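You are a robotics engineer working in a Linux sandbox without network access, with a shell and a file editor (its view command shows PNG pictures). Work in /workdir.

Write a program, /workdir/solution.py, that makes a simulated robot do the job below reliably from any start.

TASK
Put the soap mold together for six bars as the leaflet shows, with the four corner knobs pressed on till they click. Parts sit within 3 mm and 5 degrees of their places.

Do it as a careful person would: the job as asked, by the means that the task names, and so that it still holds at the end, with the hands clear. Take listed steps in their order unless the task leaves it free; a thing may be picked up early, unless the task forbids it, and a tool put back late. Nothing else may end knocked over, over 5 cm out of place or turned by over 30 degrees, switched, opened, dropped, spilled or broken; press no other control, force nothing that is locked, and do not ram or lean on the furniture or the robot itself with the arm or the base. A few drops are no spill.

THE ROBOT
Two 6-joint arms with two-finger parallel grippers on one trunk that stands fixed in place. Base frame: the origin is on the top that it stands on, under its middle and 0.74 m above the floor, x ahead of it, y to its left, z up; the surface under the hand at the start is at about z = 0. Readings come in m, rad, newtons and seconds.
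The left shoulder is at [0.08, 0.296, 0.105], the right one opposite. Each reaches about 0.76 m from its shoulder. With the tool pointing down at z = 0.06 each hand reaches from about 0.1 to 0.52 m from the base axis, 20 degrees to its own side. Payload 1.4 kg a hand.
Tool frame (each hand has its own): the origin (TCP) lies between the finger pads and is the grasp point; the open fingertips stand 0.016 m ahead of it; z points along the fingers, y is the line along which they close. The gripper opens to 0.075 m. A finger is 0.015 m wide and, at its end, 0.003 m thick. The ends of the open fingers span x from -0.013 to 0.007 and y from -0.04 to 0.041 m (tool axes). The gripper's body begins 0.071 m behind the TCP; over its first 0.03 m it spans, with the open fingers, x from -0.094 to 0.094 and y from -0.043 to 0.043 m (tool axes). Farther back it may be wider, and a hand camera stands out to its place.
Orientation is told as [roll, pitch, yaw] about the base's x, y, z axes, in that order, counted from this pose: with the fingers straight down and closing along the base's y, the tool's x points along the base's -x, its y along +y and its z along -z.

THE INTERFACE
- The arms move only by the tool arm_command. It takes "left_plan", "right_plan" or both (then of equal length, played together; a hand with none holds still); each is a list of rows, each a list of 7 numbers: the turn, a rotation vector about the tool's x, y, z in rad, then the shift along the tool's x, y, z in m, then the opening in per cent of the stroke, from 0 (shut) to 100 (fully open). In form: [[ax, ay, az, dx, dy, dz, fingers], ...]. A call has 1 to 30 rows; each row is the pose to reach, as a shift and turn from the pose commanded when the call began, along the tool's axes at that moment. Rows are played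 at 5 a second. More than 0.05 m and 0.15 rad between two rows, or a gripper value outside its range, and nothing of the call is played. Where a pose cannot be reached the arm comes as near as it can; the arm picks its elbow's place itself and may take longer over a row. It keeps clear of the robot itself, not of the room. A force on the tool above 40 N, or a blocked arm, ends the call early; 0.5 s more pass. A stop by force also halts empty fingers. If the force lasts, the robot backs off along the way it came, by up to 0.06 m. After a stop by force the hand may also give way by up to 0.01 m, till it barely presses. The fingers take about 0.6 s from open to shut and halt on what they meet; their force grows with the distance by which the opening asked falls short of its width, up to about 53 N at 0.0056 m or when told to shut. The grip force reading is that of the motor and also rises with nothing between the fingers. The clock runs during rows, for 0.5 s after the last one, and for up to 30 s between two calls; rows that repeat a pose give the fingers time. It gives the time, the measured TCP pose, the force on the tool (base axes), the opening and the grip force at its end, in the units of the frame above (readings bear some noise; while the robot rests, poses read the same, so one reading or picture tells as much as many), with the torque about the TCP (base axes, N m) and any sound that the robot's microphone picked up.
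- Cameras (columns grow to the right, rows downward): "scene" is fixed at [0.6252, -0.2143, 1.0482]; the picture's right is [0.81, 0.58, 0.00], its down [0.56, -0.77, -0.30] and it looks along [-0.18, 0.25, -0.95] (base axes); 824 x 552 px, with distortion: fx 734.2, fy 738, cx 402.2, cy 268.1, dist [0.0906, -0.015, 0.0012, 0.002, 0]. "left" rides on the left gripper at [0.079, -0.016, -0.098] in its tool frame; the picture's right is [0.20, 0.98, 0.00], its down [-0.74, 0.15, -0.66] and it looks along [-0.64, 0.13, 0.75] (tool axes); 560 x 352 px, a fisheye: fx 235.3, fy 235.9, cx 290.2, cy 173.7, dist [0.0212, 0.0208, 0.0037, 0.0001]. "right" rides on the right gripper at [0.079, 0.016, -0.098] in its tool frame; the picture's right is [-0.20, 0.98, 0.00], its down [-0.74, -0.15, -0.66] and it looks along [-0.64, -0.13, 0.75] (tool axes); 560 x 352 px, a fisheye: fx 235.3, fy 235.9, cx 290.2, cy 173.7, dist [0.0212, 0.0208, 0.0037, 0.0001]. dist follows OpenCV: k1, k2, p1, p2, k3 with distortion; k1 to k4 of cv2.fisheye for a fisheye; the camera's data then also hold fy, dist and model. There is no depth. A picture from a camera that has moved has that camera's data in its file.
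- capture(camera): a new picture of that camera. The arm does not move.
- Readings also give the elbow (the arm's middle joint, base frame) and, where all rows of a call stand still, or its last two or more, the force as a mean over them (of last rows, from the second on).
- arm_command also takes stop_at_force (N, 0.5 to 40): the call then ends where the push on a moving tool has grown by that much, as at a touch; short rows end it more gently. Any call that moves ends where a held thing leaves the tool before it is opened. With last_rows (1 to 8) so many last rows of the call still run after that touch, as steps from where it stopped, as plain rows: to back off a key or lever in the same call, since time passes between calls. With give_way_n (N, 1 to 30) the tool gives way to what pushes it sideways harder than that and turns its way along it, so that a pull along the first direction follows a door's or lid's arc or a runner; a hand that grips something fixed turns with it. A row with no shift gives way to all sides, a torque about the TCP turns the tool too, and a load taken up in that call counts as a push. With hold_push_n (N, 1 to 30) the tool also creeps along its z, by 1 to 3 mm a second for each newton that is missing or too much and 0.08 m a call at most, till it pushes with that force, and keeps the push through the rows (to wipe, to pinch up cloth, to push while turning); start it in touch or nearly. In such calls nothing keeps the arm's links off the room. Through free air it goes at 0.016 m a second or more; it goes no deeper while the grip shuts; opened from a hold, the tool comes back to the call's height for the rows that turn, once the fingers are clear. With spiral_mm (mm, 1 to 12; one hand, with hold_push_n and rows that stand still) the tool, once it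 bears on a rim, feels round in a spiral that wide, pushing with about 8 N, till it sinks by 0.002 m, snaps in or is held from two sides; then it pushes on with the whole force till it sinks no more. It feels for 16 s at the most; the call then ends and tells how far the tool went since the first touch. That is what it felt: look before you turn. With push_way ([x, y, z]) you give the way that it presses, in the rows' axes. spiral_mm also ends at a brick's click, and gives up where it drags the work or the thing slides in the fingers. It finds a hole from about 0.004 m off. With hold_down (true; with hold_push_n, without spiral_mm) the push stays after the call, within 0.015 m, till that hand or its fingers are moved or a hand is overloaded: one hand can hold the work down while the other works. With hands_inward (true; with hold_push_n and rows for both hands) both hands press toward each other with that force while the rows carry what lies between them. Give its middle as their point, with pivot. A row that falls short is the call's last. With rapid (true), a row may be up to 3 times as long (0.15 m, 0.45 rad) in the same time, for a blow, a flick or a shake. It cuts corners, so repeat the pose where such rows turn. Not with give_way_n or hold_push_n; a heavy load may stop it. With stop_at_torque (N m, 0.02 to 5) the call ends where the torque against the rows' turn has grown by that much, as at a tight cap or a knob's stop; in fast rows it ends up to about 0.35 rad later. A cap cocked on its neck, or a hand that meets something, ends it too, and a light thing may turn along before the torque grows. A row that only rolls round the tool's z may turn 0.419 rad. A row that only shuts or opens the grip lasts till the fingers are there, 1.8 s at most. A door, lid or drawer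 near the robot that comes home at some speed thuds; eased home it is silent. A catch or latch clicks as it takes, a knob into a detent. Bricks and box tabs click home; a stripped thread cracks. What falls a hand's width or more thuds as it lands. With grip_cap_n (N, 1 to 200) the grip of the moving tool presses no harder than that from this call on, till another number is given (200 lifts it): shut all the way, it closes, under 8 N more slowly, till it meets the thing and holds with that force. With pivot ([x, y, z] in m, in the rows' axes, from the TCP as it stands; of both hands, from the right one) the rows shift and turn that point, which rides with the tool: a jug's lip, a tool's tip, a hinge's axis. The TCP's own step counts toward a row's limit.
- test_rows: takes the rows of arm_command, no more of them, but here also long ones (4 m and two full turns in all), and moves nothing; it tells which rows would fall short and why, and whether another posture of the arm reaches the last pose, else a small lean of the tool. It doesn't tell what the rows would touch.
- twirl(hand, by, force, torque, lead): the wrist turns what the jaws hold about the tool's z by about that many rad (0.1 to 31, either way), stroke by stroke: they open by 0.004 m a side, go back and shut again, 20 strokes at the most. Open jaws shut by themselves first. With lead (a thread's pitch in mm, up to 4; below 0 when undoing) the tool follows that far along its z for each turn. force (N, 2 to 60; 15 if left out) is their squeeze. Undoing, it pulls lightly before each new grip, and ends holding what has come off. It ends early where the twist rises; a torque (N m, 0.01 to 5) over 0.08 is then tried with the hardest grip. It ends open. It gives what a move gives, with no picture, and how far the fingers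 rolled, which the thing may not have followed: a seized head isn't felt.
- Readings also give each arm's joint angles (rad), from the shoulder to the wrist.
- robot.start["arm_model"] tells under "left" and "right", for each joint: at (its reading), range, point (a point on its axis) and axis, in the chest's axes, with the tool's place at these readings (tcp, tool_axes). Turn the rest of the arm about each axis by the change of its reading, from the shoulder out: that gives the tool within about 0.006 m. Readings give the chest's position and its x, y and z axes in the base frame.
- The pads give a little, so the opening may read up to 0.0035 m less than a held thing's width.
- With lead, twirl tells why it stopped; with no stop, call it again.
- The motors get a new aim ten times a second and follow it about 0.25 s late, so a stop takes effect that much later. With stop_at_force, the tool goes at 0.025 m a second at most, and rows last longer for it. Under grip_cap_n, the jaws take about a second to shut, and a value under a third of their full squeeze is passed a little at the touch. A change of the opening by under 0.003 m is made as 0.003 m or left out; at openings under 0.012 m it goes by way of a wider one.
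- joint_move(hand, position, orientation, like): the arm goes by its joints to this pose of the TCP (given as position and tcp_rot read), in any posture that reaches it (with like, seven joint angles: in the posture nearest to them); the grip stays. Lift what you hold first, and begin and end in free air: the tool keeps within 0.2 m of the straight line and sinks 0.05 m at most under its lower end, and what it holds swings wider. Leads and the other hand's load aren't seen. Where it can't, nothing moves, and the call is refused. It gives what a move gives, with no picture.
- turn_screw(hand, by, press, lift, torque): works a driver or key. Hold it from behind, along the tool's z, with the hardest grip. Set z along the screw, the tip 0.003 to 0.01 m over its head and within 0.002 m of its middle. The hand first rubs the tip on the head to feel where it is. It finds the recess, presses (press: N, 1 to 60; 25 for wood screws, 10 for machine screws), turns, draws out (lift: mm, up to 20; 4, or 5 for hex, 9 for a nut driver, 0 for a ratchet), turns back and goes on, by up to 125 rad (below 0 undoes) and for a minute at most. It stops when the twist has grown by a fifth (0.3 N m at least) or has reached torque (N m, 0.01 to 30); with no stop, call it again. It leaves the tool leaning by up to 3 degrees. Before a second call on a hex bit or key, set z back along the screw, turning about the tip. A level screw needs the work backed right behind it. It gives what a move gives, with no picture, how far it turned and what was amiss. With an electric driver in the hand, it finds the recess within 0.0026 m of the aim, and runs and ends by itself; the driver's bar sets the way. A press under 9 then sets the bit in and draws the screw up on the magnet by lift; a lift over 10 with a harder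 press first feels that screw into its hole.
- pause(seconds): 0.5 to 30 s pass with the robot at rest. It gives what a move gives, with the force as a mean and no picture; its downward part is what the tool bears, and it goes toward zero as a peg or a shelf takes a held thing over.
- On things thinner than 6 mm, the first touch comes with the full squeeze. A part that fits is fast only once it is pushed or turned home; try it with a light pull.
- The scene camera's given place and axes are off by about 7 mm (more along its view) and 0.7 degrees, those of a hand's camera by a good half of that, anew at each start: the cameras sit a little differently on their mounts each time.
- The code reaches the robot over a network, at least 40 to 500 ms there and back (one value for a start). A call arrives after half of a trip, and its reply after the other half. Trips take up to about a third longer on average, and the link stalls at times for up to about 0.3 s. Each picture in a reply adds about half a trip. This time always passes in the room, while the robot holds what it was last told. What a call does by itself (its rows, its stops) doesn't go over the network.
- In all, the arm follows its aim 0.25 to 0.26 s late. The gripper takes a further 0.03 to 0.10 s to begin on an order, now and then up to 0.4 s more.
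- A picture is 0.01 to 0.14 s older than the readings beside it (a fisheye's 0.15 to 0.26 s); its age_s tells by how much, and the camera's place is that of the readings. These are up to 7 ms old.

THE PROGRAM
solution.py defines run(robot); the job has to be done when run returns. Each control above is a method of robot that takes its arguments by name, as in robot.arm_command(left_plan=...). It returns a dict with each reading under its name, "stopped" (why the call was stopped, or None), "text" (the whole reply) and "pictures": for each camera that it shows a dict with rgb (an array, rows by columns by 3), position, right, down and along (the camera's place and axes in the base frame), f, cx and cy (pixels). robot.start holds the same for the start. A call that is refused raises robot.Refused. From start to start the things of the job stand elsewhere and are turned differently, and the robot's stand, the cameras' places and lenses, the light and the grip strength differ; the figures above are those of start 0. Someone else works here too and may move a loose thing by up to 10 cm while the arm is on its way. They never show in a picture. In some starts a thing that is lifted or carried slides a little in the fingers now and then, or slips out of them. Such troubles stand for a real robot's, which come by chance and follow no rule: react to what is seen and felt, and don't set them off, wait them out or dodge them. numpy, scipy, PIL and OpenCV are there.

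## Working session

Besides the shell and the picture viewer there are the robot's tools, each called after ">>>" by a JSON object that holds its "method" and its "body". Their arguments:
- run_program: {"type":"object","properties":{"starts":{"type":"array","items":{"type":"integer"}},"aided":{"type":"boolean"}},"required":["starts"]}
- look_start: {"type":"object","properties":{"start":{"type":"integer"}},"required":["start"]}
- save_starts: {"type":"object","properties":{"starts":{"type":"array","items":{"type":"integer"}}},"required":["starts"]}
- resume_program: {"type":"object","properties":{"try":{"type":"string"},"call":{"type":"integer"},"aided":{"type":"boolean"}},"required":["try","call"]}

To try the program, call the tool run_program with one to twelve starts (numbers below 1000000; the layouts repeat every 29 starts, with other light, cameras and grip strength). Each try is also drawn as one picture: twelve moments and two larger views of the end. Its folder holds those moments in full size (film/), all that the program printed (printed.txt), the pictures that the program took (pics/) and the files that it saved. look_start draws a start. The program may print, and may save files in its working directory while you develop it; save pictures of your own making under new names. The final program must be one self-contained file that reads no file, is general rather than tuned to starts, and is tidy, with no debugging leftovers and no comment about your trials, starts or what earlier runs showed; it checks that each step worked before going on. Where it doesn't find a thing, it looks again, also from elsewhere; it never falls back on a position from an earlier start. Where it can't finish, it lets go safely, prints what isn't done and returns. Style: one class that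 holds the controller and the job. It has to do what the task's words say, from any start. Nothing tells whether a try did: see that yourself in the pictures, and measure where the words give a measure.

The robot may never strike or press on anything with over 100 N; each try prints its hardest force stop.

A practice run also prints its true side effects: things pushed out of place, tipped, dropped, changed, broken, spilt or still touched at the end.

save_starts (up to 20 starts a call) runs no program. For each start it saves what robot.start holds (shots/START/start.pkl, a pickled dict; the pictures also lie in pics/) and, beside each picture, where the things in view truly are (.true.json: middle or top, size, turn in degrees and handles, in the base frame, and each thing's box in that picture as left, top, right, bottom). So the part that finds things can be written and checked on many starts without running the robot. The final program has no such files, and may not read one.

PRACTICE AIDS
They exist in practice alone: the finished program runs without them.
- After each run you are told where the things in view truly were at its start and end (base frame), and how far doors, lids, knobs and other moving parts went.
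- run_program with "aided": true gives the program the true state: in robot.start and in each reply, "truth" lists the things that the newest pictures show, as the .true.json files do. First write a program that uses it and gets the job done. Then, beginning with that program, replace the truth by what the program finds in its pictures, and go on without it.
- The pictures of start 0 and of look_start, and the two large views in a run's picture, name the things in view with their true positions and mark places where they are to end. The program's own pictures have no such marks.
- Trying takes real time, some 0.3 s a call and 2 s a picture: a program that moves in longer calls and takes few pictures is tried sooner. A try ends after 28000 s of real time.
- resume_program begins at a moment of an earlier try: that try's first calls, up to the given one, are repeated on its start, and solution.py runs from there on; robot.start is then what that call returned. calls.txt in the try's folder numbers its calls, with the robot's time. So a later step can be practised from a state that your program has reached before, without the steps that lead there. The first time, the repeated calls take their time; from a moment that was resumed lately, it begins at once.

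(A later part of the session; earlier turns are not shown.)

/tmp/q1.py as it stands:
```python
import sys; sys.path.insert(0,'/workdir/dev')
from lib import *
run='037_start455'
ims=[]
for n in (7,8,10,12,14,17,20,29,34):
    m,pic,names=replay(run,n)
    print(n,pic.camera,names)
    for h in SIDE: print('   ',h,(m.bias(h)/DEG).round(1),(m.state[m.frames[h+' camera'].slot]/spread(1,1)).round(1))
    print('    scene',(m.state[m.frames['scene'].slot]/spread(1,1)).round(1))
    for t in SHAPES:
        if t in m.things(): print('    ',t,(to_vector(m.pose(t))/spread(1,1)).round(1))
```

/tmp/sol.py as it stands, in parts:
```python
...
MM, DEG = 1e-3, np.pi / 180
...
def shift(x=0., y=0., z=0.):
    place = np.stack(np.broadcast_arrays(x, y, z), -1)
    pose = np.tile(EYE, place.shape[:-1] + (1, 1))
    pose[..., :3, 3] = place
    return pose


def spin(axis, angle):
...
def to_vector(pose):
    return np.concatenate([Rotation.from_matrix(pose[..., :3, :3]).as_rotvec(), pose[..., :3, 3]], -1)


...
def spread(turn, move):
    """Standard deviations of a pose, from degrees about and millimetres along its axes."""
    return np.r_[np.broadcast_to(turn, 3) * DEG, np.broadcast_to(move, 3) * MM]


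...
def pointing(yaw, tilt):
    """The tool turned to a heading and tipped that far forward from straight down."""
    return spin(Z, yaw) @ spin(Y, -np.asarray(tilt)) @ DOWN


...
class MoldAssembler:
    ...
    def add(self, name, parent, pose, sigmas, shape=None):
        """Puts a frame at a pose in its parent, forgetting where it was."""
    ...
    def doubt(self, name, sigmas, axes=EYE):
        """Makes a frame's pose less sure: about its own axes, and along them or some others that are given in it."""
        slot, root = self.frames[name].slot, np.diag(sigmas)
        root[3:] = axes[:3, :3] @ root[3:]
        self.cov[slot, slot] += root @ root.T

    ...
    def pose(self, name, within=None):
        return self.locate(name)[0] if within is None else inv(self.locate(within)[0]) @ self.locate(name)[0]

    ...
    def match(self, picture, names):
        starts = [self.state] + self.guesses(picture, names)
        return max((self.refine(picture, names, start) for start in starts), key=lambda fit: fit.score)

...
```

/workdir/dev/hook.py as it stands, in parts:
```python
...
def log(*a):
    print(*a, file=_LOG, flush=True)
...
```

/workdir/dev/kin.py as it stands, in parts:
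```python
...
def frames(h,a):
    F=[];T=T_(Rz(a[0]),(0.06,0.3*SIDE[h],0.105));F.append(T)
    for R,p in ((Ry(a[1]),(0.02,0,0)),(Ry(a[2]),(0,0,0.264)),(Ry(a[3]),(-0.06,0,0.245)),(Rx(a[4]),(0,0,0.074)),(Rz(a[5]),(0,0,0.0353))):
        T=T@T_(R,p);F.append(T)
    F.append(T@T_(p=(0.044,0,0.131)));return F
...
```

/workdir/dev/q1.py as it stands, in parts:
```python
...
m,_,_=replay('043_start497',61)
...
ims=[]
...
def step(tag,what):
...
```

View /tmp/v.jpg

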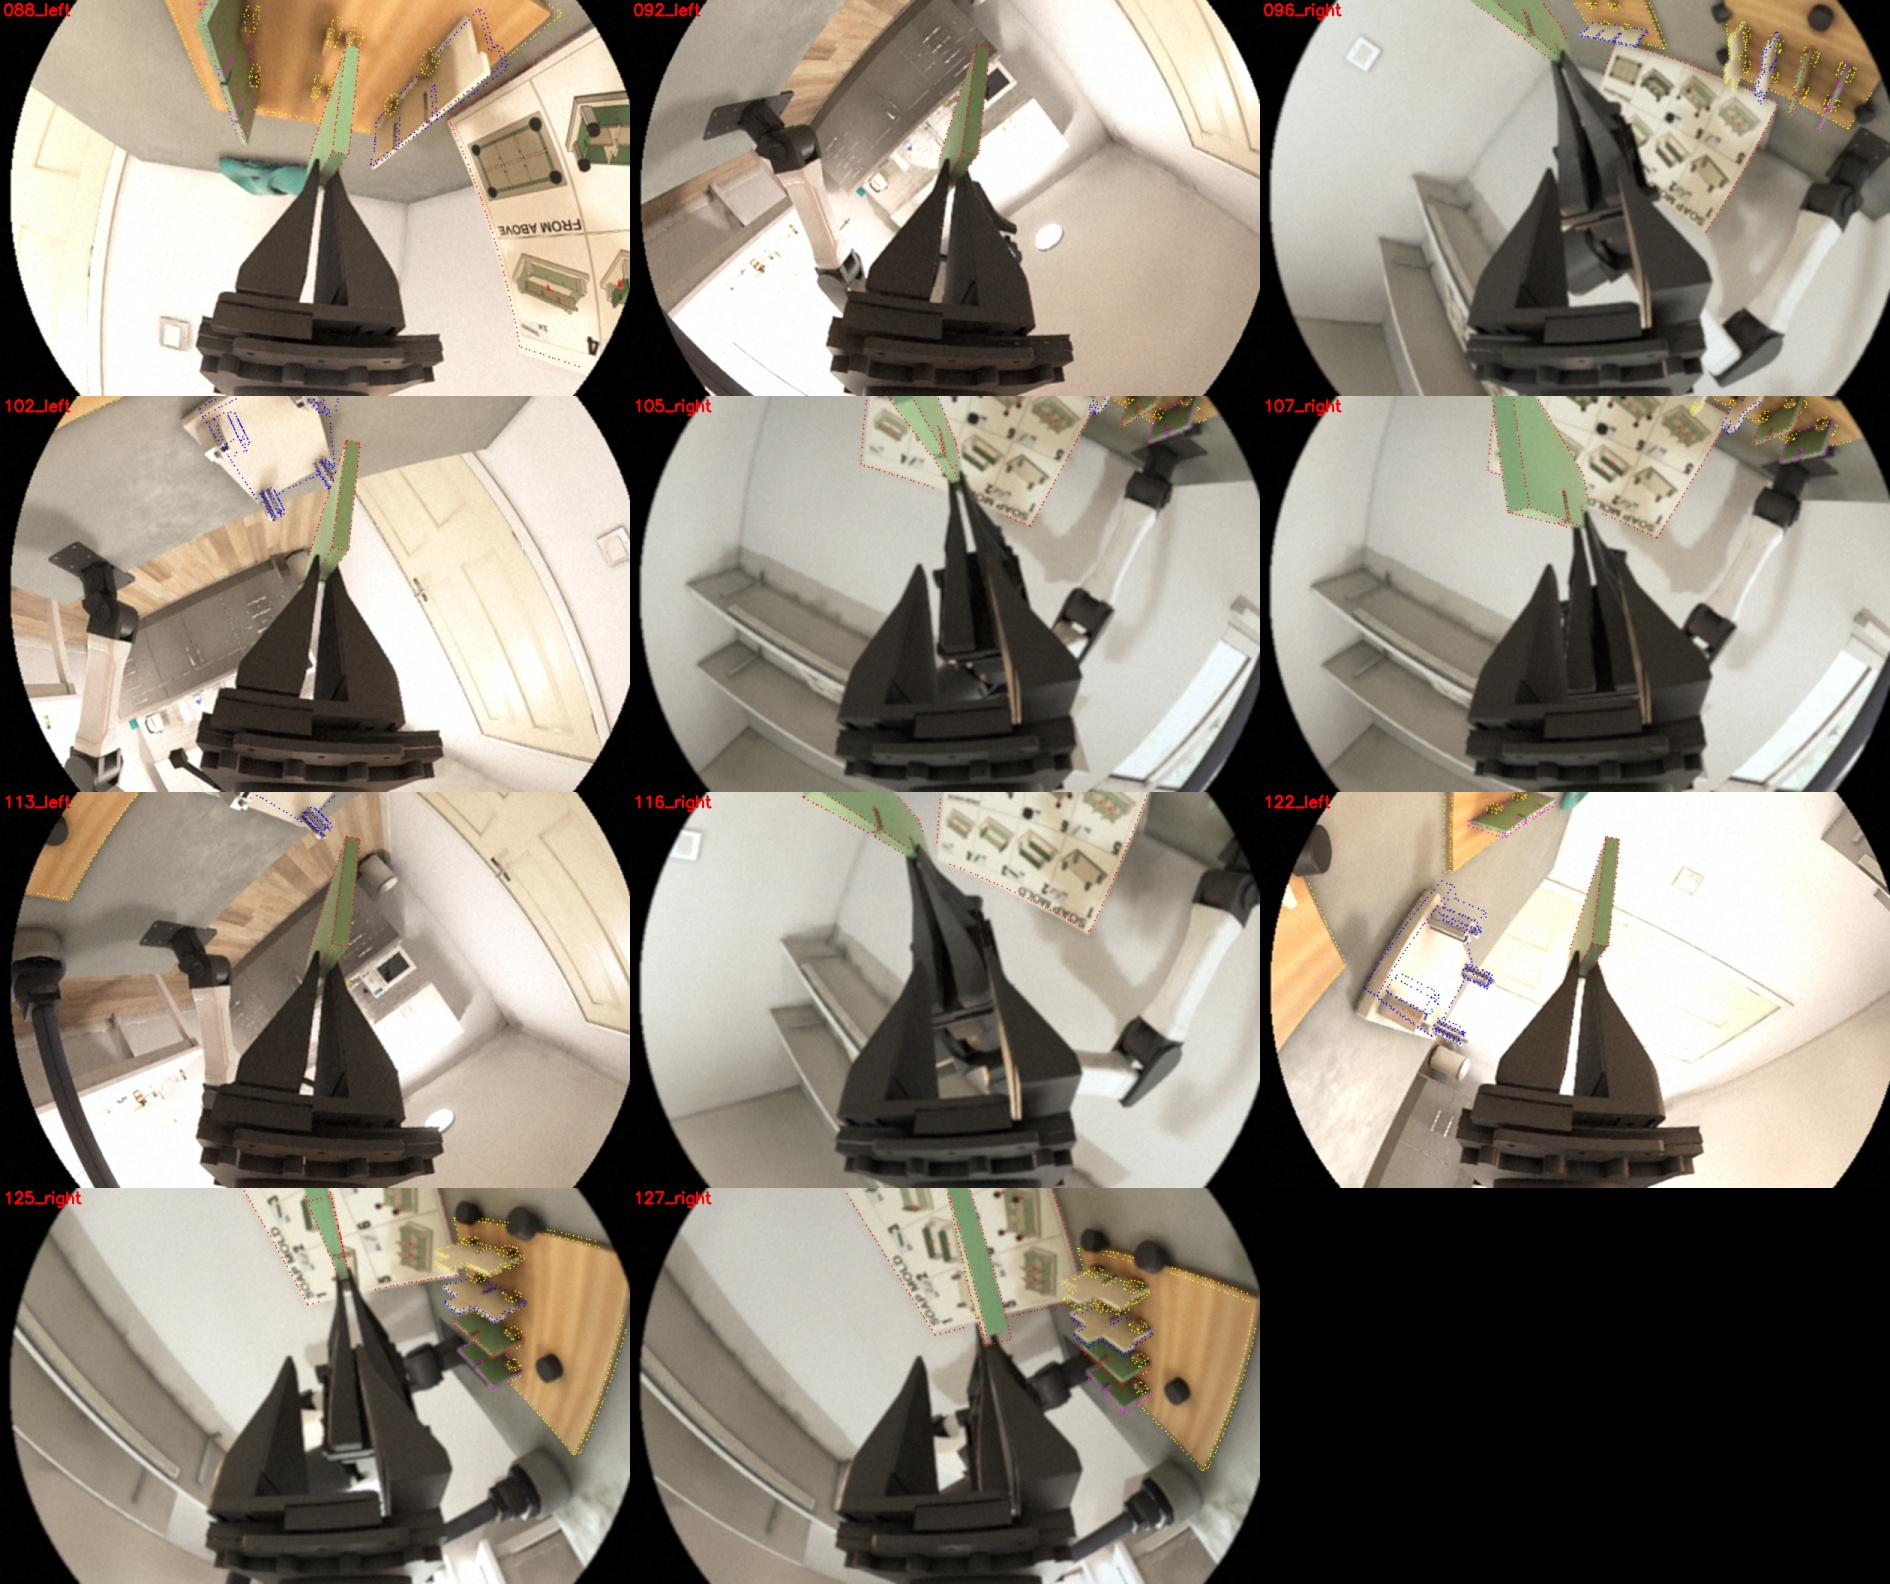

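```bash
cd /workdir/dev; cat > q2.py <<'EOF'
from q1 import *
def rel(h):
    g=m.pose(h,P); print('      ',h,'in plate',(g[:3,3]/MM).round(1),'z',g[:3,2].round(2),'y',g[:3,1].round(2))
m.reading['right_finger_gap']=0.034
import q1
q1.grip=lambda:None
step('088_left','grip'); step('092_left','grip'); step('096_right','wide'); rel('right')
m.joints['right']=m.homes['right']
step('102_left','grip'); step('105_right','wide'); rel('right'); step('107_right','look'); rel('right')
m.joints['right']=m.homes['right']
step('113_left','grip'); step('116_right','wide'); rel('right')
m.joints['right']=m.homes['right']
step('122_left','grip'); step('125_right','wide'); rel('right'); step('127_right','look'); rel('right')
ims.clear()
m.add(P,'right',inv(shift(0.048,0,0.042)@spin(Z,np.pi)@pointing(0,40*DEG)),spread((1,15,1),(15,1,15)))
m.reading['right_finger_gap']=0.005; m.joints['left']=m.homes['left']
step('136_right','grip'); rel('right'); step('144_right','grip'); rel('right')
m.reading['left_finger_gap']=0.034
step('146_left','wide'); rel('left'); step('149_left','look'); rel('left')
m.reading['left_finger_gap']=0.005; m.joints['right']=m.homes['right']
m.add(P,'left',inv(shift(-0.048,0,0.042)@pointing(0,40*DEG)),spread((1,15,1),(15,1,15)))
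step('157_left','grip'); rel('left')
m.doubt('base',spread((.05,.05,4),(10,10,.2)))
for t in (163,166,174,177,181,184,190):
    step(f'{t}_left','base'); rel('left'); b=m.pose(P,'base'); print('       wall in base',(b[:3,3]/MM).round(1),(to_vector(b)[:3]/DEG).round(1))
while len(ims)%3: ims.append(0*ims[0])
im=np.vstack([np.hstack(ims[i:i+3]) for i in range(0,len(ims),3)])
cv2.imwrite('/tmp/v.jpg',cv2.resize(im,None,fx=.75,fy=.75,interpolation=cv2.INTER_AREA))
EOF
export OMP_NUM_THREADS=1 OPENBLAS_NUM_THREADS=1; python3 q2.py
```

```text
088_left grip
     slip [np.float64(4.4), np.float64(14.7), np.float64(16.5)] [ -0.2   0.1   0.1  -2.5  -0.3 -14.3]
   left camera long_wall_1=0.85/97
092_left grip
   left camera long_wall_1=0.86/97
096_right wide
   right camera long_wall_1=0.79/69 long_board=0.72/71 long_divider_2=0.72/63 short_board=0.66/178 short_wall_0=0.91/61 short_wall_1=0.75/53 cross_divider_2=0.55/65 cross_divider_3=0.63/63
       right in plate [ 35.7  -5.8 137. ] z [-0.88  0.01 -0.48] y [-0.08 -0.99  0.13]
102_left grip
   left camera long_wall_1=0.90/96
105_right wide
   right camera long_wall_1=0.69/79 short_wall_0=0.79/49 short_wall_1=0.83/35
       right in plate [ 22.2   6.  112.3] z [-0.85  0.01 -0.53] y [-0.03 -1.    0.02]
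107_right look
   right camera long_wall_1=0.71/133
       right in plate [21.3 -3.1 81.1] z [-0.86  0.02 -0.51] y [-0.02 -1.    0.  ]
113_left grip
   left camera long_wall_1=0.87/97
116_right wide
   right camera long_wall_1=0.89/81
       right in plate [ 32.  -15.2 136.2] z [-0.89  0.01 -0.46] y [-0.07 -0.99  0.13]
122_left grip
   left camera long_wall_1=0.92/95
125_right wide
   right camera long_wall_1=0.77/82 short_board=0.65/249 short_wall_0=0.66/53 short_wall_1=0.75/60 cross_divider_2=0.72/77 cross_divider_3=0.71/81
       right in plate [ 19.1  17.6 103.7] z [-0.86  0.01 -0.51] y [-0.02 -1.    0.01]
127_right look
   right camera long_wall_1=0.76/123
       right in plate [24.1 21.4 62.2] z [-0.84 -0.06 -0.54] y [ 0.02 -1.    0.07]
136_right grip
   right camera long_wall_1=0.27/89
   !! the long wall 1 is not in the fingers as expected
       right in plate [48. -0. 42.] z [-0.64  0.   -0.77] y [-0. -1. -0.]
144_right grip
   right camera long_wall_1=0.30/43
   !! the long wall 1 is not in the fingers as expected
       right in plate [48.  0. 42.] z [-0.64  0.   -0.77] y [-0. -1.  0.]
146_left wide
   left camera long_wall_1=0.49/88 base=0.59/158
       left in plate [-26.2  -1.5  97. ] z [ 0.93  0.04 -0.37] y [-0.02  1.    0.07]
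149_left look
   left camera long_wall_1=0.73/123 base=0.57/207
       left in plate [-44.4 -16.   73.8] z [ 0.92 -0.02 -0.39] y [0.06 0.99 0.1 ]
157_left grip
   left camera long_wall_1=0.87/94
       left in plate [-44.3   0.6  37.9] z [ 0.79 -0.   -0.61] y [0.01 1.   0.01]
163_left base
   left camera long_wall_1=0.90/94
   left camera base=0.85/490
       left in plate [-44.8   0.3  38.2] z [ 0.79  0.   -0.61] y [0. 1. 0.]
       wall in base [ 10.6  50.4 112.5] [   4.9    0.2 -178.4]
166_left base
   left camera long_wall_1=0.88/94
   left camera base=0.82/592
       left in plate [-45.    0.4  38.4] z [ 0.8  0.  -0.6] y [0. 1. 0.]
       wall in base [ 6.  56.  82.9] [   3.2    0.4 -179.6]
174_left base
   left camera long_wall_1=0.91/86
   left camera base=0.81/632
       left in plate [-45.3   0.4  38.4] z [ 0.8  0.  -0.6] y [-0.  1.  0.]
       wall in base [ 1.6 56.5 70.8] [   2.2   -0.2 -179.9]
177_left base
   left camera long_wall_1=0.85/87
   left camera base=0.81/635
       left in plate [-45.5   0.4  38.4] z [ 0.8  0.  -0.6] y [0. 1. 0.]
       wall in base [ 0.7 53.5 73.9] [   1.7    0.1 -179.3]
181_left base
   left camera long_wall_1=0.85/87
   left camera base=0.82/618
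       left in plate [-45.6   0.3  38.5] z [ 0.8  0.  -0.6] y [-0.  1.  0.]
       wall in base [ 0.4 61.4 73.9] [ -2.1  -0.7 179.7]
184_left base
   left camera long_wall_1=0.87/93
   left camera base=0.81/584
       left in plate [-45.6   0.3  38.7] z [ 0.8  0.  -0.6] y [0. 1. 0.]
       wall in base [ 7.6 55.7 85.2] [   4.6    0.4 -179. ]
190_left base
   left camera long_wall_1=0.87/93
   left camera base=0.82/609
       left in plate [-45.6   0.3  38.7] z [ 0.8  0.  -0.6] y [0. 1. 0.]
       wall in base [ 8.7 54.5 79.6] [   4.7    1.  -179.2]
```

View /tmp/v.jpg

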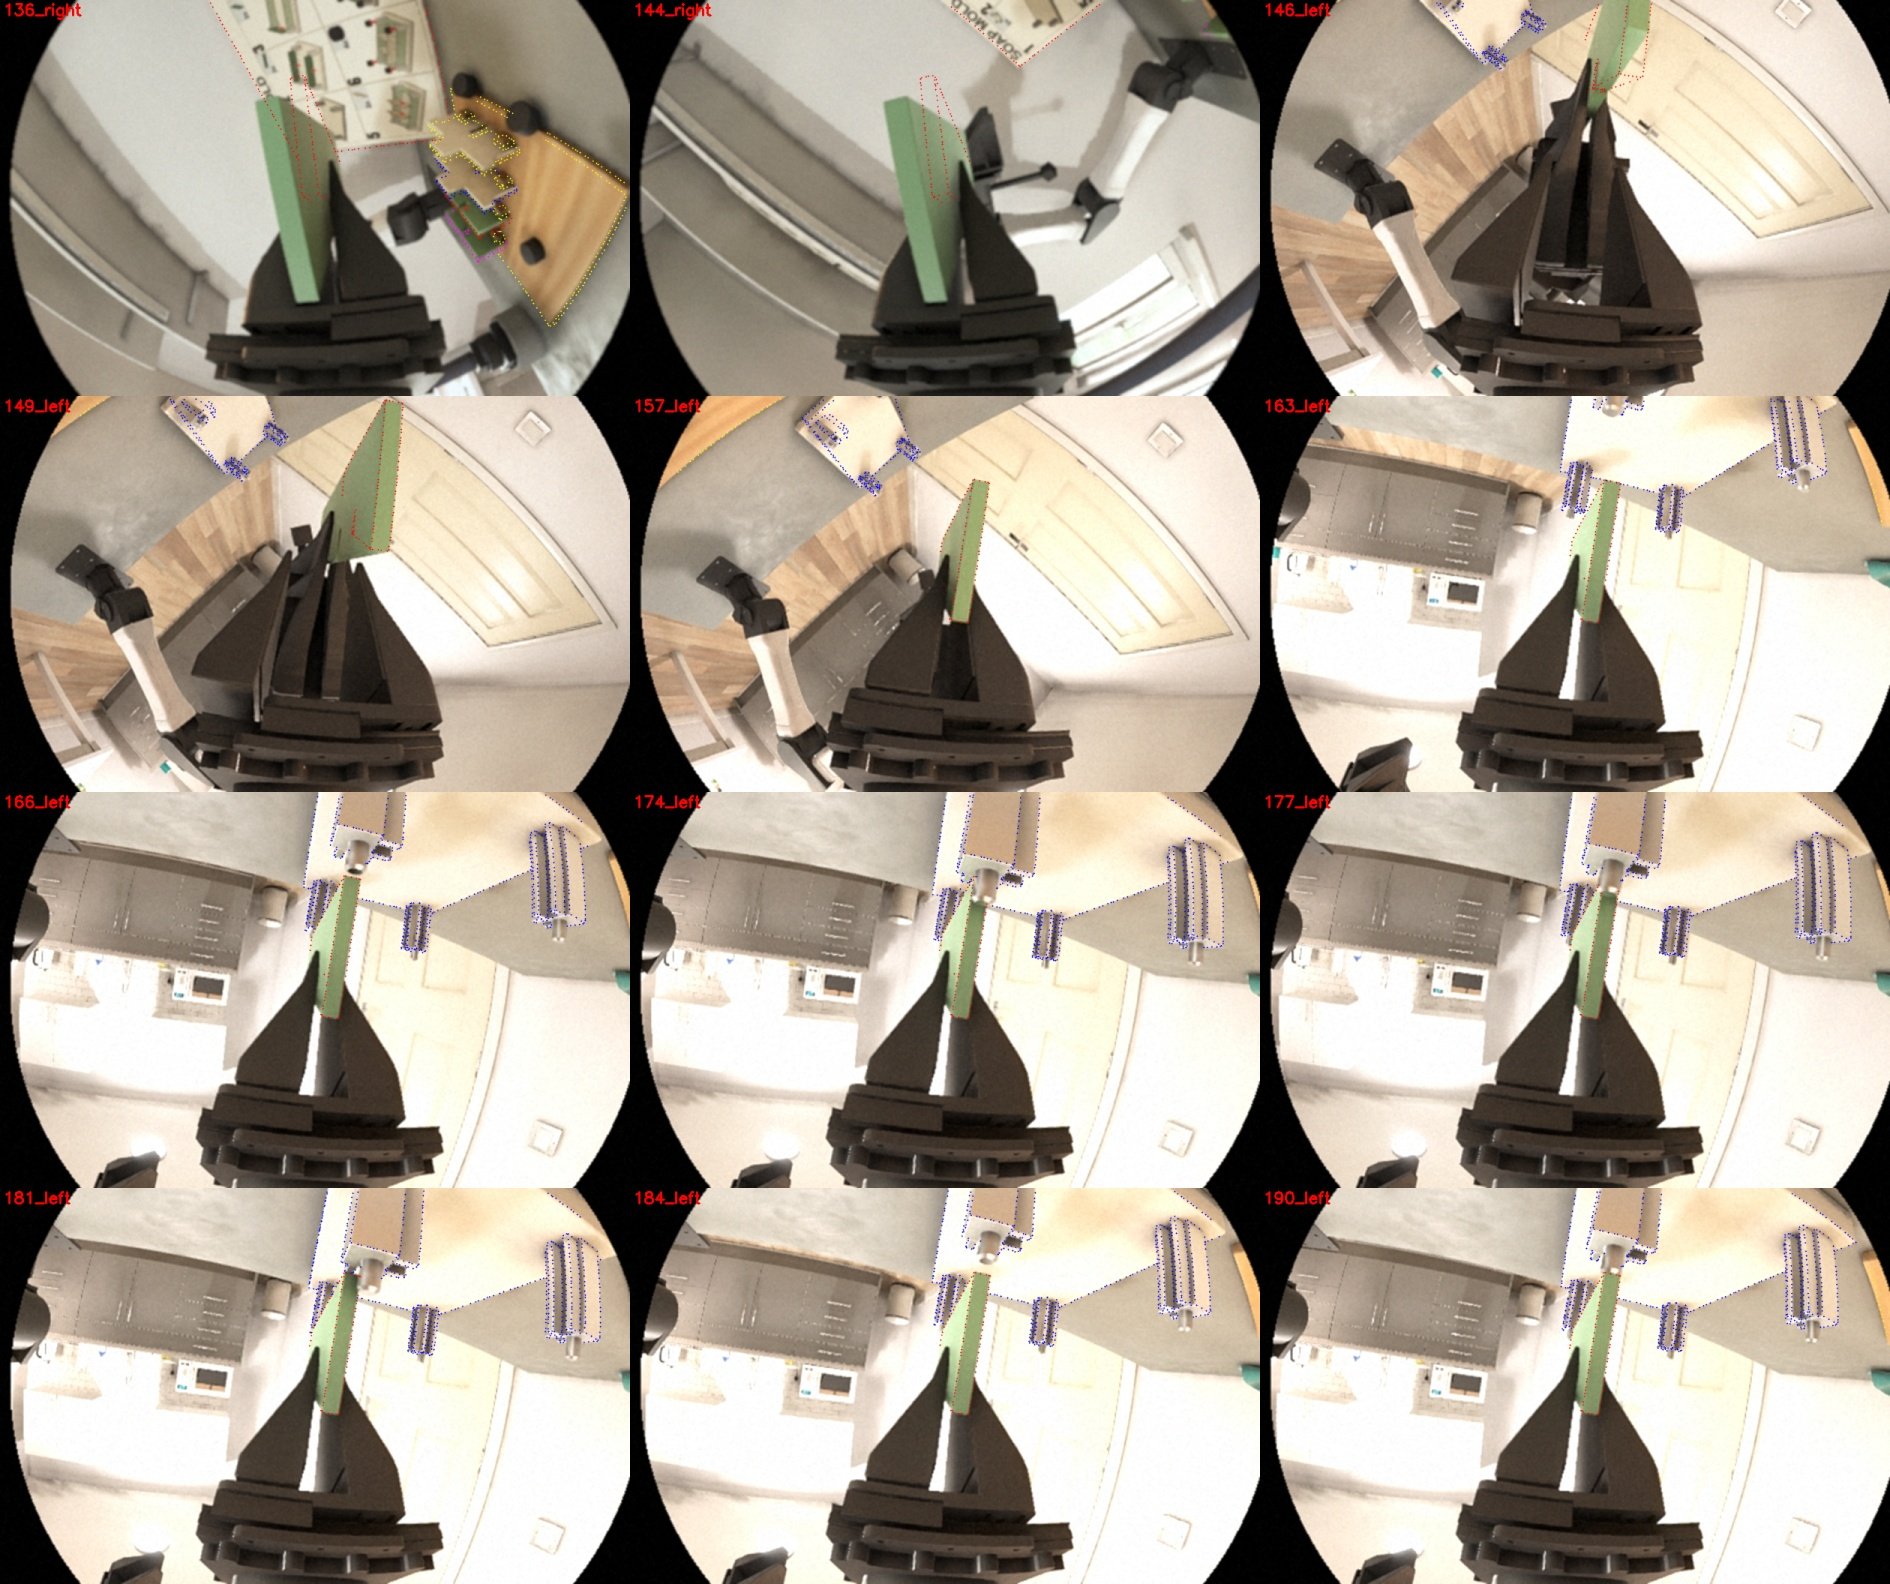

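```bash
cd /workdir/dev; cat > q3.py <<'EOF'
from q1 import *
import q1,copy
q1.show=lambda *a:None
base=copy.deepcopy({k:v for k,v in m.__dict__.items() if k in('state','cov','joints','seen_from')}); fr={k:(f.parent,f.rest) for k,f in m.frames.items()}
def g():
    g=m.pose('left',P); return (g[:3,3]/MM).round(1), round(np.arctan2(g[0,2],-g[2,2])/DEG,1), (m.state[m.frames['left camera'].slot]/spread(1,1)).round(1)
q1.grip=lambda:print('      ',*g())
for seed in range(14):
    m.__dict__.update(copy.deepcopy(base)); m.random=np.random.default_rng(seed)
    print('seed',seed)
    step('088_left','grip'); step('092_left','grip')
EOF
export OMP_NUM_THREADS=1 OPENBLAS_NUM_THREADS=1; python3 q3.py | grep -v "_left grip" | sed 's/np.float64//g'
```

```text
seed 0
     slip [(4.4), (14.8), (16.5)] [ -0.2   0.    0.1  -2.5  -0.3 -14.1]
   left camera long_wall_1=0.84/97
       [-46.5   0.2  56. ] 40.1 [ 0.3 -0.1  0.1  1.5  0.4 -0.7]
   left camera long_wall_1=0.86/97
       [-46.2   0.4  56. ] 40.1 [ 0.3 -0.1  0.1  1.5  0.4 -0.7]
seed 1
     slip [(4.4), (14.5), (16.3)] [ -0.2  -0.1   0.1  -2.6  -0.4 -13.9]
   left camera long_wall_1=0.84/97
       [-46.3   0.3  55.9] 40.0 [ 0.3 -0.1  0.1  1.5  0.4 -0.7]
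   left camera long_wall_1=0.88/96
       [-46.    0.4  55.8] 40.0 [ 0.3 -0.1  0.1  1.5  0.4 -0.7]
seed 2
     slip [(4.4), (14.6), (16.5)] [ -0.2   0.    0.1  -2.5  -0.3 -14.2]
   left camera long_wall_1=0.84/97
       [-46.5   0.2  56. ] 40.2 [ 0.3 -0.1  0.1  1.5  0.4 -0.7]
   left camera long_wall_1=0.86/97
       [-46.2   0.4  56. ] 40.1 [ 0.3 -0.1  0.1  1.5  0.4 -0.7]
seed 3
     slip [(4.4), (14.6), (16.5)] [ -0.2   0.1   0.1  -2.5  -0.3 -14.3]
   left camera long_wall_1=0.85/97
       [-46.6   0.2  56.1] 40.2 [ 0.3 -0.1  0.1  1.5  0.4 -0.7]
   left camera long_wall_1=0.86/97
       [-46.3   0.4  56. ] 40.2 [ 0.3 -0.1  0.1  1.5  0.4 -0.7]
seed 4
     slip [(4.4), (14.8), (16.4)] [ -0.2   0.1   0.1  -2.5  -0.3 -14.3]
   left camera long_wall_1=0.84/97
       [-46.6   0.2  56.1] 40.2 [ 0.3 -0.1  0.1  1.5  0.4 -0.7]
   left camera long_wall_1=0.86/97
       [-46.3   0.4  56. ] 40.2 [ 0.3 -0.1  0.1  1.5  0.4 -0.7]
seed 5
     slip [(4.4), (14.5), (16.4)] [ -0.2   0.1   0.1  -2.5  -0.3 -14.2]
   left camera long_wall_1=0.84/97
       [-46.5   0.2  56.1] 40.2 [ 0.3 -0.1  0.1  1.5  0.4 -0.7]
   left camera long_wall_1=0.86/97
       [-46.3   0.4  56. ] 40.1 [ 0.3 -0.1  0.1  1.5  0.4 -0.7]
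seed 6
     slip [(4.4), (14.1), (16.6)] [ -0.2   0.1   0.1  -2.5  -0.3 -14.2]
   left camera long_wall_1=0.85/97
       [-46.5   0.2  56.1] 40.2 [ 0.3 -0.1  0.1  1.5  0.4 -0.7]
   left camera long_wall_1=0.86/97
       [-46.3   0.4  56. ] 40.2 [ 0.3 -0.1  0.1  1.5  0.4 -0.7]
seed 7
     slip [(4.4), (14.9), (16.5)] [ -0.3   0.4   0.2  -2.4  -0.2 -14.8]
   left camera long_wall_1=0.85/97
       [-46.9   0.1  56.4] 40.5 [ 0.3 -0.1  0.1  1.5  0.4 -0.7]
   left camera long_wall_1=0.88/96
       [-45.7   0.5  55.6] 39.8 [ 0.3 -0.1  0.1  1.5  0.4 -0.7]
seed 8
     slip [(4.4), (14.2), (16.5)] [ -0.2   0.1   0.1  -2.5  -0.3 -14.3]
   left camera long_wall_1=0.84/97
       [-46.6   0.2  56.1] 40.2 [ 0.3 -0.1  0.1  1.5  0.4 -0.7]
   left camera long_wall_1=0.86/97
       [-46.4   0.4  56. ] 40.2 [ 0.3 -0.1  0.1  1.5  0.4 -0.7]
seed 9
     slip [(4.4), (14.6), (16.4)] [ -0.2   0.1   0.1  -2.5  -0.3 -14.2]
   left camera long_wall_1=0.84/97
       [-46.5   0.2  56.1] 40.2 [ 0.3 -0.1  0.1  1.5  0.4 -0.7]
   left camera long_wall_1=0.86/97
       [-46.3   0.4  56. ] 40.2 [ 0.3 -0.1  0.1  1.5  0.4 -0.7]
seed 10
     slip [(4.4), (14.7), (16.5)] [ -0.2   0.1   0.1  -2.5  -0.3 -14.3]
   left camera long_wall_1=0.84/97
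       [-46.6   0.2  56.1] 40.2 [ 0.3 -0.1  0.1  1.5  0.4 -0.7]
   left camera long_wall_1=0.86/97
       [-46.3   0.4  56. ] 40.2 [ 0.3 -0.1  0.1  1.5  0.4 -0.7]
seed 11
     slip [(4.4), (14.1), (16.4)] [ -0.2   0.1   0.1  -2.5  -0.3 -14.3]
   left camera long_wall_1=0.84/97
       [-46.5   0.2  56.1] 40.2 [ 0.3 -0.1  0.1  1.5  0.4 -0.7]
   left camera long_wall_1=0.86/97
       [-46.3   0.4  56. ] 40.2 [ 0.3 -0.1  0.1  1.5  0.4 -0.7]
seed 12
     slip [(4.4), (14.5), (16.6)] [ -0.2   0.1   0.1  -2.5  -0.3 -14.3]
   left camera long_wall_1=0.85/97
       [-46.6   0.2  56.1] 40.2 [ 0.3 -0.1  0.1  1.5  0.4 -0.7]
   left camera long_wall_1=0.86/97
       [-46.3   0.4  56. ] 40.2 [ 0.3 -0.1  0.1  1.5  0.4 -0.7]
seed 13
     slip [(4.4), (14.7), (16.5)] [ -0.2   0.1   0.1  -2.5  -0.3 -14.2]
   left camera long_wall_1=0.85/97
       [-46.5   0.2  56.1] 40.2 [ 0.3 -0.1  0.1  1.5  0.4 -0.7]
   left camera long_wall_1=0.86/97
       [-46.3   0.4  56. ] 40.1 [ 0.3 -0.1  0.1  1.5  0.4 -0.7]
```

```bash
cd /workdir/runs; for d in 02[5-9]_* 03*_* 04*_*; do [ -f $d/log.txt ] || continue; h=$(grep -c '^> hand_over' $d/log.txt); s=$(grep -c '^> set_aside' $d/log.txt); f=$(grep -c '^> find_plate' $d/log.txt); m=$(grep -c '^!! mishap' $d/log.txt); [ $((h+s+f)) -gt 0 ] && echo "$d hand_over $h set_aside $s find_plate $f mishaps $m $(head -c 60 $d/printed.txt | head -1)"; done; ls -d 02[5-9]_* 03*_* 04*_* | wc -l; head -30 ../dev/ex1[0-3].py ../dev/drop.py
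```

```text
031_start304 hand_over 1 set_aside 0 find_plate 0 mishaps 0 The mold is put together.
032_start341 hand_over 0 set_aside 1 find_plate 0 mishaps 8 Gave up, as there is no way to bring the base within reach. 
034_start391 hand_over 1 set_aside 1 find_plate 1 mishaps 0 The mold is put together.
034_start399 hand_over 1 set_aside 0 find_plate 0 mishaps 0 The mold is put together.
034_start402 hand_over 1 set_aside 0 find_plate 0 mishaps 0 The mold is put together.
037_start439 hand_over 0 set_aside 0 find_plate 7 mishaps 8 Gave up, as the long divider 2 cannot be found. Not done: a 
038_start439 hand_over 0 set_aside 0 find_plate 9 mishaps 9 SystemError: too many mishaps
039_start439 hand_over 1 set_aside 0 find_plate 4 mishaps 5 The mold is put together.
127
==> ../dev/ex10.py <==
class Dropping(MoldAssembler):
    """opens the fingers by force at some moment of a carry"""
    countdown, phase, rnd = None, None, None
    def arm_drop(self):
        self.want = self.rnd.choice(['rise', 'travel', 'down'], p=[0.08, 0.57, 0.35])
        self.share = self.rnd.random()
        self.countdown = None
        self.armed = True
    armed = False
    def send(self, hand, poses, **options):
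        held = [p for p in self.on(hand) if p[:-2] in self.kinds] if self.armed else []
        if held and self.countdown is None and self.phase == self.want:
            self.countdown = int(self.share * {'rise': 8, 'travel': len(poses), 'down': 16}[self.want])
        if held and self.countdown is not None:
            if self.countdown < len(poses):
                k = self.countdown
                part = poses[max(k - 27, 0):k + 3]
                if k > 27: MoldAssembler.send(self, hand, poses[:k - 27])
                opening = np.where(np.arange(len(part)) >= min(k, 27), self.gap(hand) / OPEN * 100 + 14, 0).clip(0, 100)
                rows = np.c_[to_vector(inv(self.command[hand]) @ part), opening]
                rows = np.r_[rows, rows[-1:].repeat(min(3, 30 - len(rows)), 0)]
                self.note(self.robot.arm_command(**{hand + '_plan': rows.tolist()}))
                self.command[hand] = part[-1]
                self.armed = False
                self.robot.pause(seconds=1)
                MoldAssembler.send(self, hand, np.tile(self.command[hand], (4, 1, 1)))
                self.command[hand] = self.read_pose(hand); self.adrift.add(hand)
                log('** dropped', held, self.want, round(self.share, 2), self.pose(held[0])[:3, 3], 'gap', self.gap(hand))
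                self.dropped = held[0]
                raise RuntimeError('the held thing left the tool (forced)')

==> ../dev/ex11.py <==
def run(robot):
    import re
    m = resumed(robot, '024_start123', 389)
    old = _pk.load(open('/workdir/runs/025_start123/probe.pkl', 'rb'))[0]
    old = [o for o in old if "robot's body" in o[2] and 'row 1' not in o[2]][:40]
    res = []
    for gap in (0.046, 0.03, 0.075, 0.0):
        m.set_gap('right', gap); r = []
        for _, t, txt in old:
            rows = [list(to_vector(inv(m.command['right']) @ q)) + [100 * gap / OPEN] for q in (shift(0.05, -0.07, 0.05) @ t, t)]
            txt = robot.test_rows(right_plan=rows)['text']
            s = re.search(r'short by ([0-9.]+)', txt); r.append(round(1e3 * float(s.group(1))) if s else 0)
        print(gap, r)

==> ../dev/ex12.py <==
RES = ('024_start122', 313)
BLIND = True
_ds = MoldAssembler.dark_spots
def _dark(self, picture):
    r = _ds(self, picture)
    log('   spots', picture.camera, r[:6, :2].round(3).tolist())
    if BLIND and picture.camera == 'scene':
        true = np.array([(0.105, 0.07)])
        return r[:0]
    return r
MoldAssembler.dark_spots = _dark
def run(robot):
    m = resumed(robot, *RES)
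    m.tried = []
    for h in SIDE: m.frames[h + ' fingers'].shape = finger_shape(h)
    MoldAssembler.prepare = lambda self: None
    try: m.run()
    except Exception: log(_tb.format_exc())

==> ../dev/ex13.py <==
def run(robot):
    m = MoldAssembler(robot)
    try:
        m.prepare(); m.survey()
    except Exception:
        log(_tb.format_exc()); print(_tb.format_exc().split('\n')[-2]); return
    T = m.robot.truth['things'] if isinstance(m.robot.truth, dict) else m.robot.truth
    out = []
    for name, word, per in (('base', 'mold base', 180), ('long board', 'board', 360), ('short board', 'board', 360), ('leaflet', 'leaflet', 360)):
        p = m.pose(name); c = [t for t in T if word in t['name']]
        if not c: out.append(f'{name} ?'); continue
        t = min(c, key=lambda t: norm(np.array(t['centre'][:2]) - p[:2, 3]))
        out.append(f"{name[:5]} {norm(np.array(t['centre'][:2]) - p[:2, 3]) / MM:.0f}/{wrap(yaw_of(p) / DEG - t['yaw'], per):.0f}")
    K = np.array([t['centre'][:2] for t in T if 'knob' in t['name']]).reshape(-1, 2)
    ks = [round(norm(K - m.pose(n)[:2, 3], axis=1).min() / MM) if len(K) else -1 for n in m.waiting('knob')]
    print(' '.join(out), 'knobs', len(K), ks, 'cam', m.pose('scene')[:3, 3].round(2), 'calls', m.robot.n)

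==> ../dev/drop.py <==
class Dropping(MoldAssembler):
    """opens the fingers by force at some moment of a carry"""
    countdown, phase, rnd = None, None, None
    def arm_drop(self):
        self.want = self.rnd.choice(['rise', 'travel', 'down'], p=[0.08, 0.57, 0.35])
        self.share = self.rnd.random()
        self.countdown = None
        self.armed = True
    armed = False
    def send(self, hand, poses, **options):
        held = [p for p in self.on(hand) if p[:-2] in self.kinds] if self.armed else []
        if held and self.countdown is None and self.phase == self.want:
            self.countdown = int(self.share * {'rise': 8, 'travel': len(poses), 'down': 16}[self.want])
        if held and self.countdown is not None:
            if self.countdown < len(poses):
                k = self.countdown
                part = poses[max(k - 27, 0):k + 3]
                if k > 27: MoldAssembler.send(self, hand, poses[:k - 27])
                opening = np.where(np.arange(len(part)) >= min(k, 27), self.gap(hand) / OPEN * 100 + 14, 0).clip(0, 100)
                rows = np.c_[to_vector(inv(self.command[hand]) @ part), opening]
                rows = np.r_[rows, rows[-1:].repeat(min(3, 30 - len(rows)), 0)]
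                self.note(self.robot.arm_command(**{hand + '_plan': rows.tolist()}))
                self.command[hand] = part[-1]
                self.armed = False
                self.robot.pause(seconds=1)
                MoldAssembler.send(self, hand, np.tile(self.command[hand], (4, 1, 1)))
                self.command[hand] = self.read_pose(hand); self.adrift.add(hand)
                log('** dropped', held, self.want, round(self.share, 2), self.pose(held[0])[:3, 3], 'gap', self.gap(hand))
                self.dropped = held[0]
                raise RuntimeError('the held thing left the tool (forced)')
```

```bash
cd /workdir/runs; python3 - <<'EOF'
import glob,re,collections,numpy as np
Q=collections.defaultdict(list); low=[]
for f in sorted(glob.glob('03[3-9]_*/log.txt')+glob.glob('04*/log.txt')):
    ctx=''
    for l in open(f):
        if l.startswith('>'): ctx=l.split()[1]
        m=re.match(r'\s+#(\d+) t=\d+ (left|right) camera: (\S+)=([\d.]+)/(\d+)(.*)',l)
        if m and 'fingers' not in l:
            k=(ctx,re.sub(r'_\d','',m[3])); q=float(m[4]); Q[k].append(q)
            if q<0.6 and ctx!='inspect': low.append((f[:-8],m[1],ctx,l.strip()[:130]))
for k,v in sorted(Q.items()):
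    v=np.array(v); print(k,len(v),np.percentile(v,[0,1,5,50]).round(2),(v<0.6).sum())
for x in low[:70]: print(*x)
EOF
```

```text
('', 'base') 7 [0.62 0.62 0.63 0.66] 0
('find_plate', 'base') 6 [0.64 0.64 0.64 0.68] 0
('find_plate', 'cross_divider') 1 [0.87 0.87 0.87 0.87] 0
('find_plate', 'long_board') 10 [0.73 0.73 0.74 0.78] 0
('find_plate', 'long_divider') 2 [0.86 0.86 0.86 0.87] 0
('hand_over', 'long_divider') 1 [0.9 0.9 0.9 0.9] 0
('hand_over', 'long_wall') 2 [0.83 0.83 0.83 0.84] 0
('insert', 'base') 1209 [0.64 0.67 0.7  0.78] 0
('insert', 'cross_divider') 401 [0.65 0.74 0.78 0.87] 0
('insert', 'long_divider') 253 [0.66 0.69 0.75 0.85] 0
('insert', 'long_wall') 444 [0.59 0.66 0.71 0.85] 1
('insert', 'short_wall') 379 [0.66 0.69 0.73 0.85] 0
('inspect', 'base') 249 [0.5  0.55 0.58 0.7 ] 17
('inspect', 'knob') 475 [0.43 0.48 0.58 0.87] 27
('inspect', 'leaflet') 2 [0.48 0.48 0.48 0.49] 2
('inspect', 'long_board') 77 [0.69 0.71 0.75 0.83] 0
('inspect', 'short_board') 83 [0.6  0.61 0.65 0.72] 0
('push_board', 'long_board') 53 [0.63 0.65 0.7  0.74] 0
('put_on', 'base') 488 [0.61 0.64 0.67 0.75] 0
('put_on', 'knob') 236 [0.72 0.75 0.82 0.92] 0
('reach_for', 'base') 188 [0.6  0.67 0.69 0.77] 0
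('reach_for', 'cross_divider') 357 [0.67 0.71 0.73 0.81] 0
('reach_for', 'knob') 677 [0.46 0.5  0.7  0.89] 15
('reach_for', 'long_board') 247 [0.55 0.61 0.67 0.74] 2
('reach_for', 'long_divider') 513 [0.48 0.56 0.62 0.76] 17
('reach_for', 'long_wall') 377 [0.71 0.72 0.75 0.83] 0
('reach_for', 'short_wall') 354 [0.72 0.75 0.78 0.86] 0
('survey', 'base') 32 [0.22 0.31 0.5  0.53] 17
('survey', 'long_board') 19 [0.44 0.5  0.76 0.82] 1
('survey', 'short_board') 9 [0.81 0.81 0.82 0.85] 0
033_start353 50 reach_for #50 t=121 left camera: long_divider_2=0.59/128 long_board=0.73/291 long_wall_0=0.93/137 long_wall_1=0.82/131
033_start366 9 survey #9 t=24 left camera: long_board=0.44/42 long_wall_0=0.50/38 short_board=0.62/47 leaflet=0.93/113
033_start370 375 reach_for #375 t=768 left camera: knob_3=0.51/83
033_start370 497 reach_for #497 t=1013 left camera: knob_3=0.55/79
033_start370 524 reach_for #524 t=1060 left camera: knob_3=0.47/78 short_board=0.70/355
033_start370 526 reach_for #526 t=1062 left camera: knob_3=0.47/81
033_start370 551 reach_for #551 t=1106 left camera: knob_3=0.48/92 short_board=0.68/358
033_start370 553 reach_for #553 t=1109 left camera: knob_3=0.51/99
033_start374 26 reach_for #26 t=68 left camera: long_divider_2=0.57/127 long_board=0.75/321 long_wall_0=0.89/137 long_wall_1=0.79/131
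033_start374 39 reach_for #39 t=86 left camera: long_divider_2=0.59/54
034_start122 26 reach_for #26 t=83 left camera: long_divider_2=0.58/133 long_board=0.66/301 long_wall_0=0.94/141 long_wall_1=0.86/134
034_start386 316 reach_for #316 t=657 right camera: knob_0=0.48/127 base=0.71/187 long_wall_1=0.78/32 short_wall_0=0.84/35 cross_divider_2=0.82/36 cross_divi
034_start386 318 reach_for #318 t=659 right camera: knob_0=0.46/137
034_start386 463 reach_for #463 t=993 left camera: knob_0=0.59/114 base=0.56/143 long_wall_1=0.71/37 long_divider_2=0.61/26 cross_divider_2=0.75/40 cross_div
034_start386 465 reach_for #465 t=995 left camera: knob_0=0.57/128
034_start394 30 reach_for #30 t=85 left camera: long_divider_2=0.50/122 long_board=0.76/355 long_wall_0=0.85/133 long_wall_1=0.75/122
037_start436 385 reach_for #385 t=720 right camera: knob_3=0.57/114 short_board=0.66/370
037_start439 55 reach_for #55 t=134 left camera: long_board=0.59/351 long_wall_0=0.92/100 long_wall_1=0.84/90
037_start439 57 reach_for #57 t=138 left camera: long_divider_2=0.57/44
037_start439 59 reach_for #59 t=141 left camera: long_divider_2=0.59/44
037_start439 215 reach_for #215 t=457 left camera: long_divider_2=0.53/109 long_board=0.72/370
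037_start455 29 survey #29 t=88 left camera: base=0.52/328 long_board=0.82/111 long_wall_1=0.84/41 long_divider_2=0.52/44 short_board=0.62/212 short_wall
037_start455 31 survey #31 t=91 left camera: base=0.52/330 long_board=0.84/109 long_wall_1=0.83/41 long_divider_2=0.51/43 short_board=0.81/208 short_wall
037_start455 43 survey #43 t=127 left camera: base=0.52/333 long_board=0.84/111 long_wall_1=0.85/41 long_divider_2=0.53/43 short_board=0.83/198 short_wal
037_start455 45 survey #45 t=131 left camera: base=0.52/333 long_board=0.83/111 long_wall_1=0.83/41 long_divider_2=0.52/43 short_board=0.84/198 short_wal
037_start455 57 survey #57 t=167 left camera: base=0.52/331 long_board=0.82/108 long_wall_1=0.85/41 long_divider_2=0.50/41 short_board=0.83/203 short_wal
037_start455 59 survey #59 t=171 left camera: base=0.51/331 long_board=0.82/110 long_wall_1=0.85/40 long_divider_2=0.50/41 short_board=0.84/203 short_wal
037_start455 71 survey #71 t=208 left camera: base=0.50/331 long_board=0.84/108 long_wall_1=0.80/42 long_divider_2=0.54/40 short_board=0.86/190 short_wal
037_start455 73 survey #73 t=212 left camera: base=0.52/331 long_board=0.83/109 long_wall_1=0.86/40 long_divider_2=0.51/42 short_board=0.87/189 short_wal
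037_start455 85 survey #85 t=248 left camera: base=0.51/331 long_board=0.81/112 long_wall_1=0.85/41 long_divider_2=0.57/41 short_board=0.84/195 short_wal
037_start455 87 survey #87 t=252 left camera: base=0.53/331 long_board=0.81/110 long_wall_1=0.84/40 long_divider_2=0.54/38 short_board=0.85/195 short_wal
037_start455 99 survey #99 t=287 left camera: base=0.53/331 long_board=0.80/109 long_wall_1=0.82/37 long_divider_2=0.53/37 short_board=0.84/204 short_wal
037_start455 101 survey #101 t=291 left camera: base=0.52/331 long_board=0.82/108 long_wall_1=0.81/37 long_divider_2=0.52/37 short_board=0.86/202 short_wa
037_start455 112 survey #112 t=330 left camera: base=0.52/331 long_board=0.83/108 long_wall_1=0.83/37 long_divider_2=0.53/38 short_board=0.85/193 short_wa
037_start455 114 survey #114 t=333 left camera: base=0.51/331 long_board=0.83/105 long_wall_1=0.82/37 long_divider_2=0.55/38 short_board=0.85/193 short_wa
037_start455 125 survey #125 t=368 left camera: base=0.51/331 long_board=0.79/110 long_wall_1=0.87/37 long_divider_2=0.53/38 short_board=0.86/198 short_wa
037_start455 127 survey #127 t=372 left camera: base=0.50/331 long_board=0.82/109 long_wall_1=0.80/38 long_divider_2=0.51/38 short_board=0.85/197 short_wa
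037_start459 27 reach_for #27 t=68 left camera: long_divider_2=0.59/125 long_board=0.76/316 long_wall_0=0.84/135 long_wall_1=0.79/132
039_start439 523 reach_for #523 t=1139 right camera: knob_3=0.59/117 short_board=0.78/278
040_start439 327 reach_for #327 t=699 left camera: knob_2=0.46/113 long_board=0.81/118 short_board=0.70/377
040_start455 41 reach_for #41 t=100 left camera: long_divider_2=0.58/125 long_board=0.71/254 long_wall_0=0.92/135 long_wall_1=0.86/129
040_start467 149 insert #149 t=305 left camera: long_wall_0=0.59/63 base=0.70/592 long_wall_1=0.76/118
040_start470 23 survey #23 t=67 left camera: base=0.22/230 long_board=0.84/128 long_wall_0=0.66/36 long_wall_1=0.76/35 long_divider_2=0.82/46 short_board
040_start470 42 reach_for #42 t=118 left camera: long_divider_2=0.48/126 long_board=0.72/308 long_wall_0=0.93/139 long_wall_1=0.78/111
040_start470 395 reach_for #395 t=866 right camera: knob_2=0.54/115 short_board=0.72/333
040_start472 26 reach_for #26 t=64 left camera: long_divider_2=0.59/125 long_board=0.76/311 long_wall_0=0.85/139 long_wall_1=0.75/125
040_start474 24 reach_for #24 t=71 left camera: long_divider_2=0.59/122 long_board=0.59/349 long_wall_0=0.86/126 long_wall_1=0.78/120
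040_start474 26 reach_for #26 t=74 left camera: long_divider_2=0.59/125 long_board=0.60/326 long_wall_0=0.93/136 long_wall_1=0.79/125
040_start474 31 reach_for #31 t=84 left camera: long_board=0.55/384 long_wall_0=0.87/108 long_wall_1=0.82/101
041_start476 49 reach_for #49 t=119 left camera: long_divider_2=0.53/126 long_board=0.72/269 long_wall_0=0.92/137 long_wall_1=0.84/121
041_start483 57 reach_for #57 t=121 left camera: long_divider_2=0.56/51
041_start483 59 reach_for #59 t=124 left camera: long_divider_2=0.52/53
041_start485 448 reach_for #448 t=923 left camera: knob_0=0.46/115 base=0.70/88 short_board=0.74/263
```

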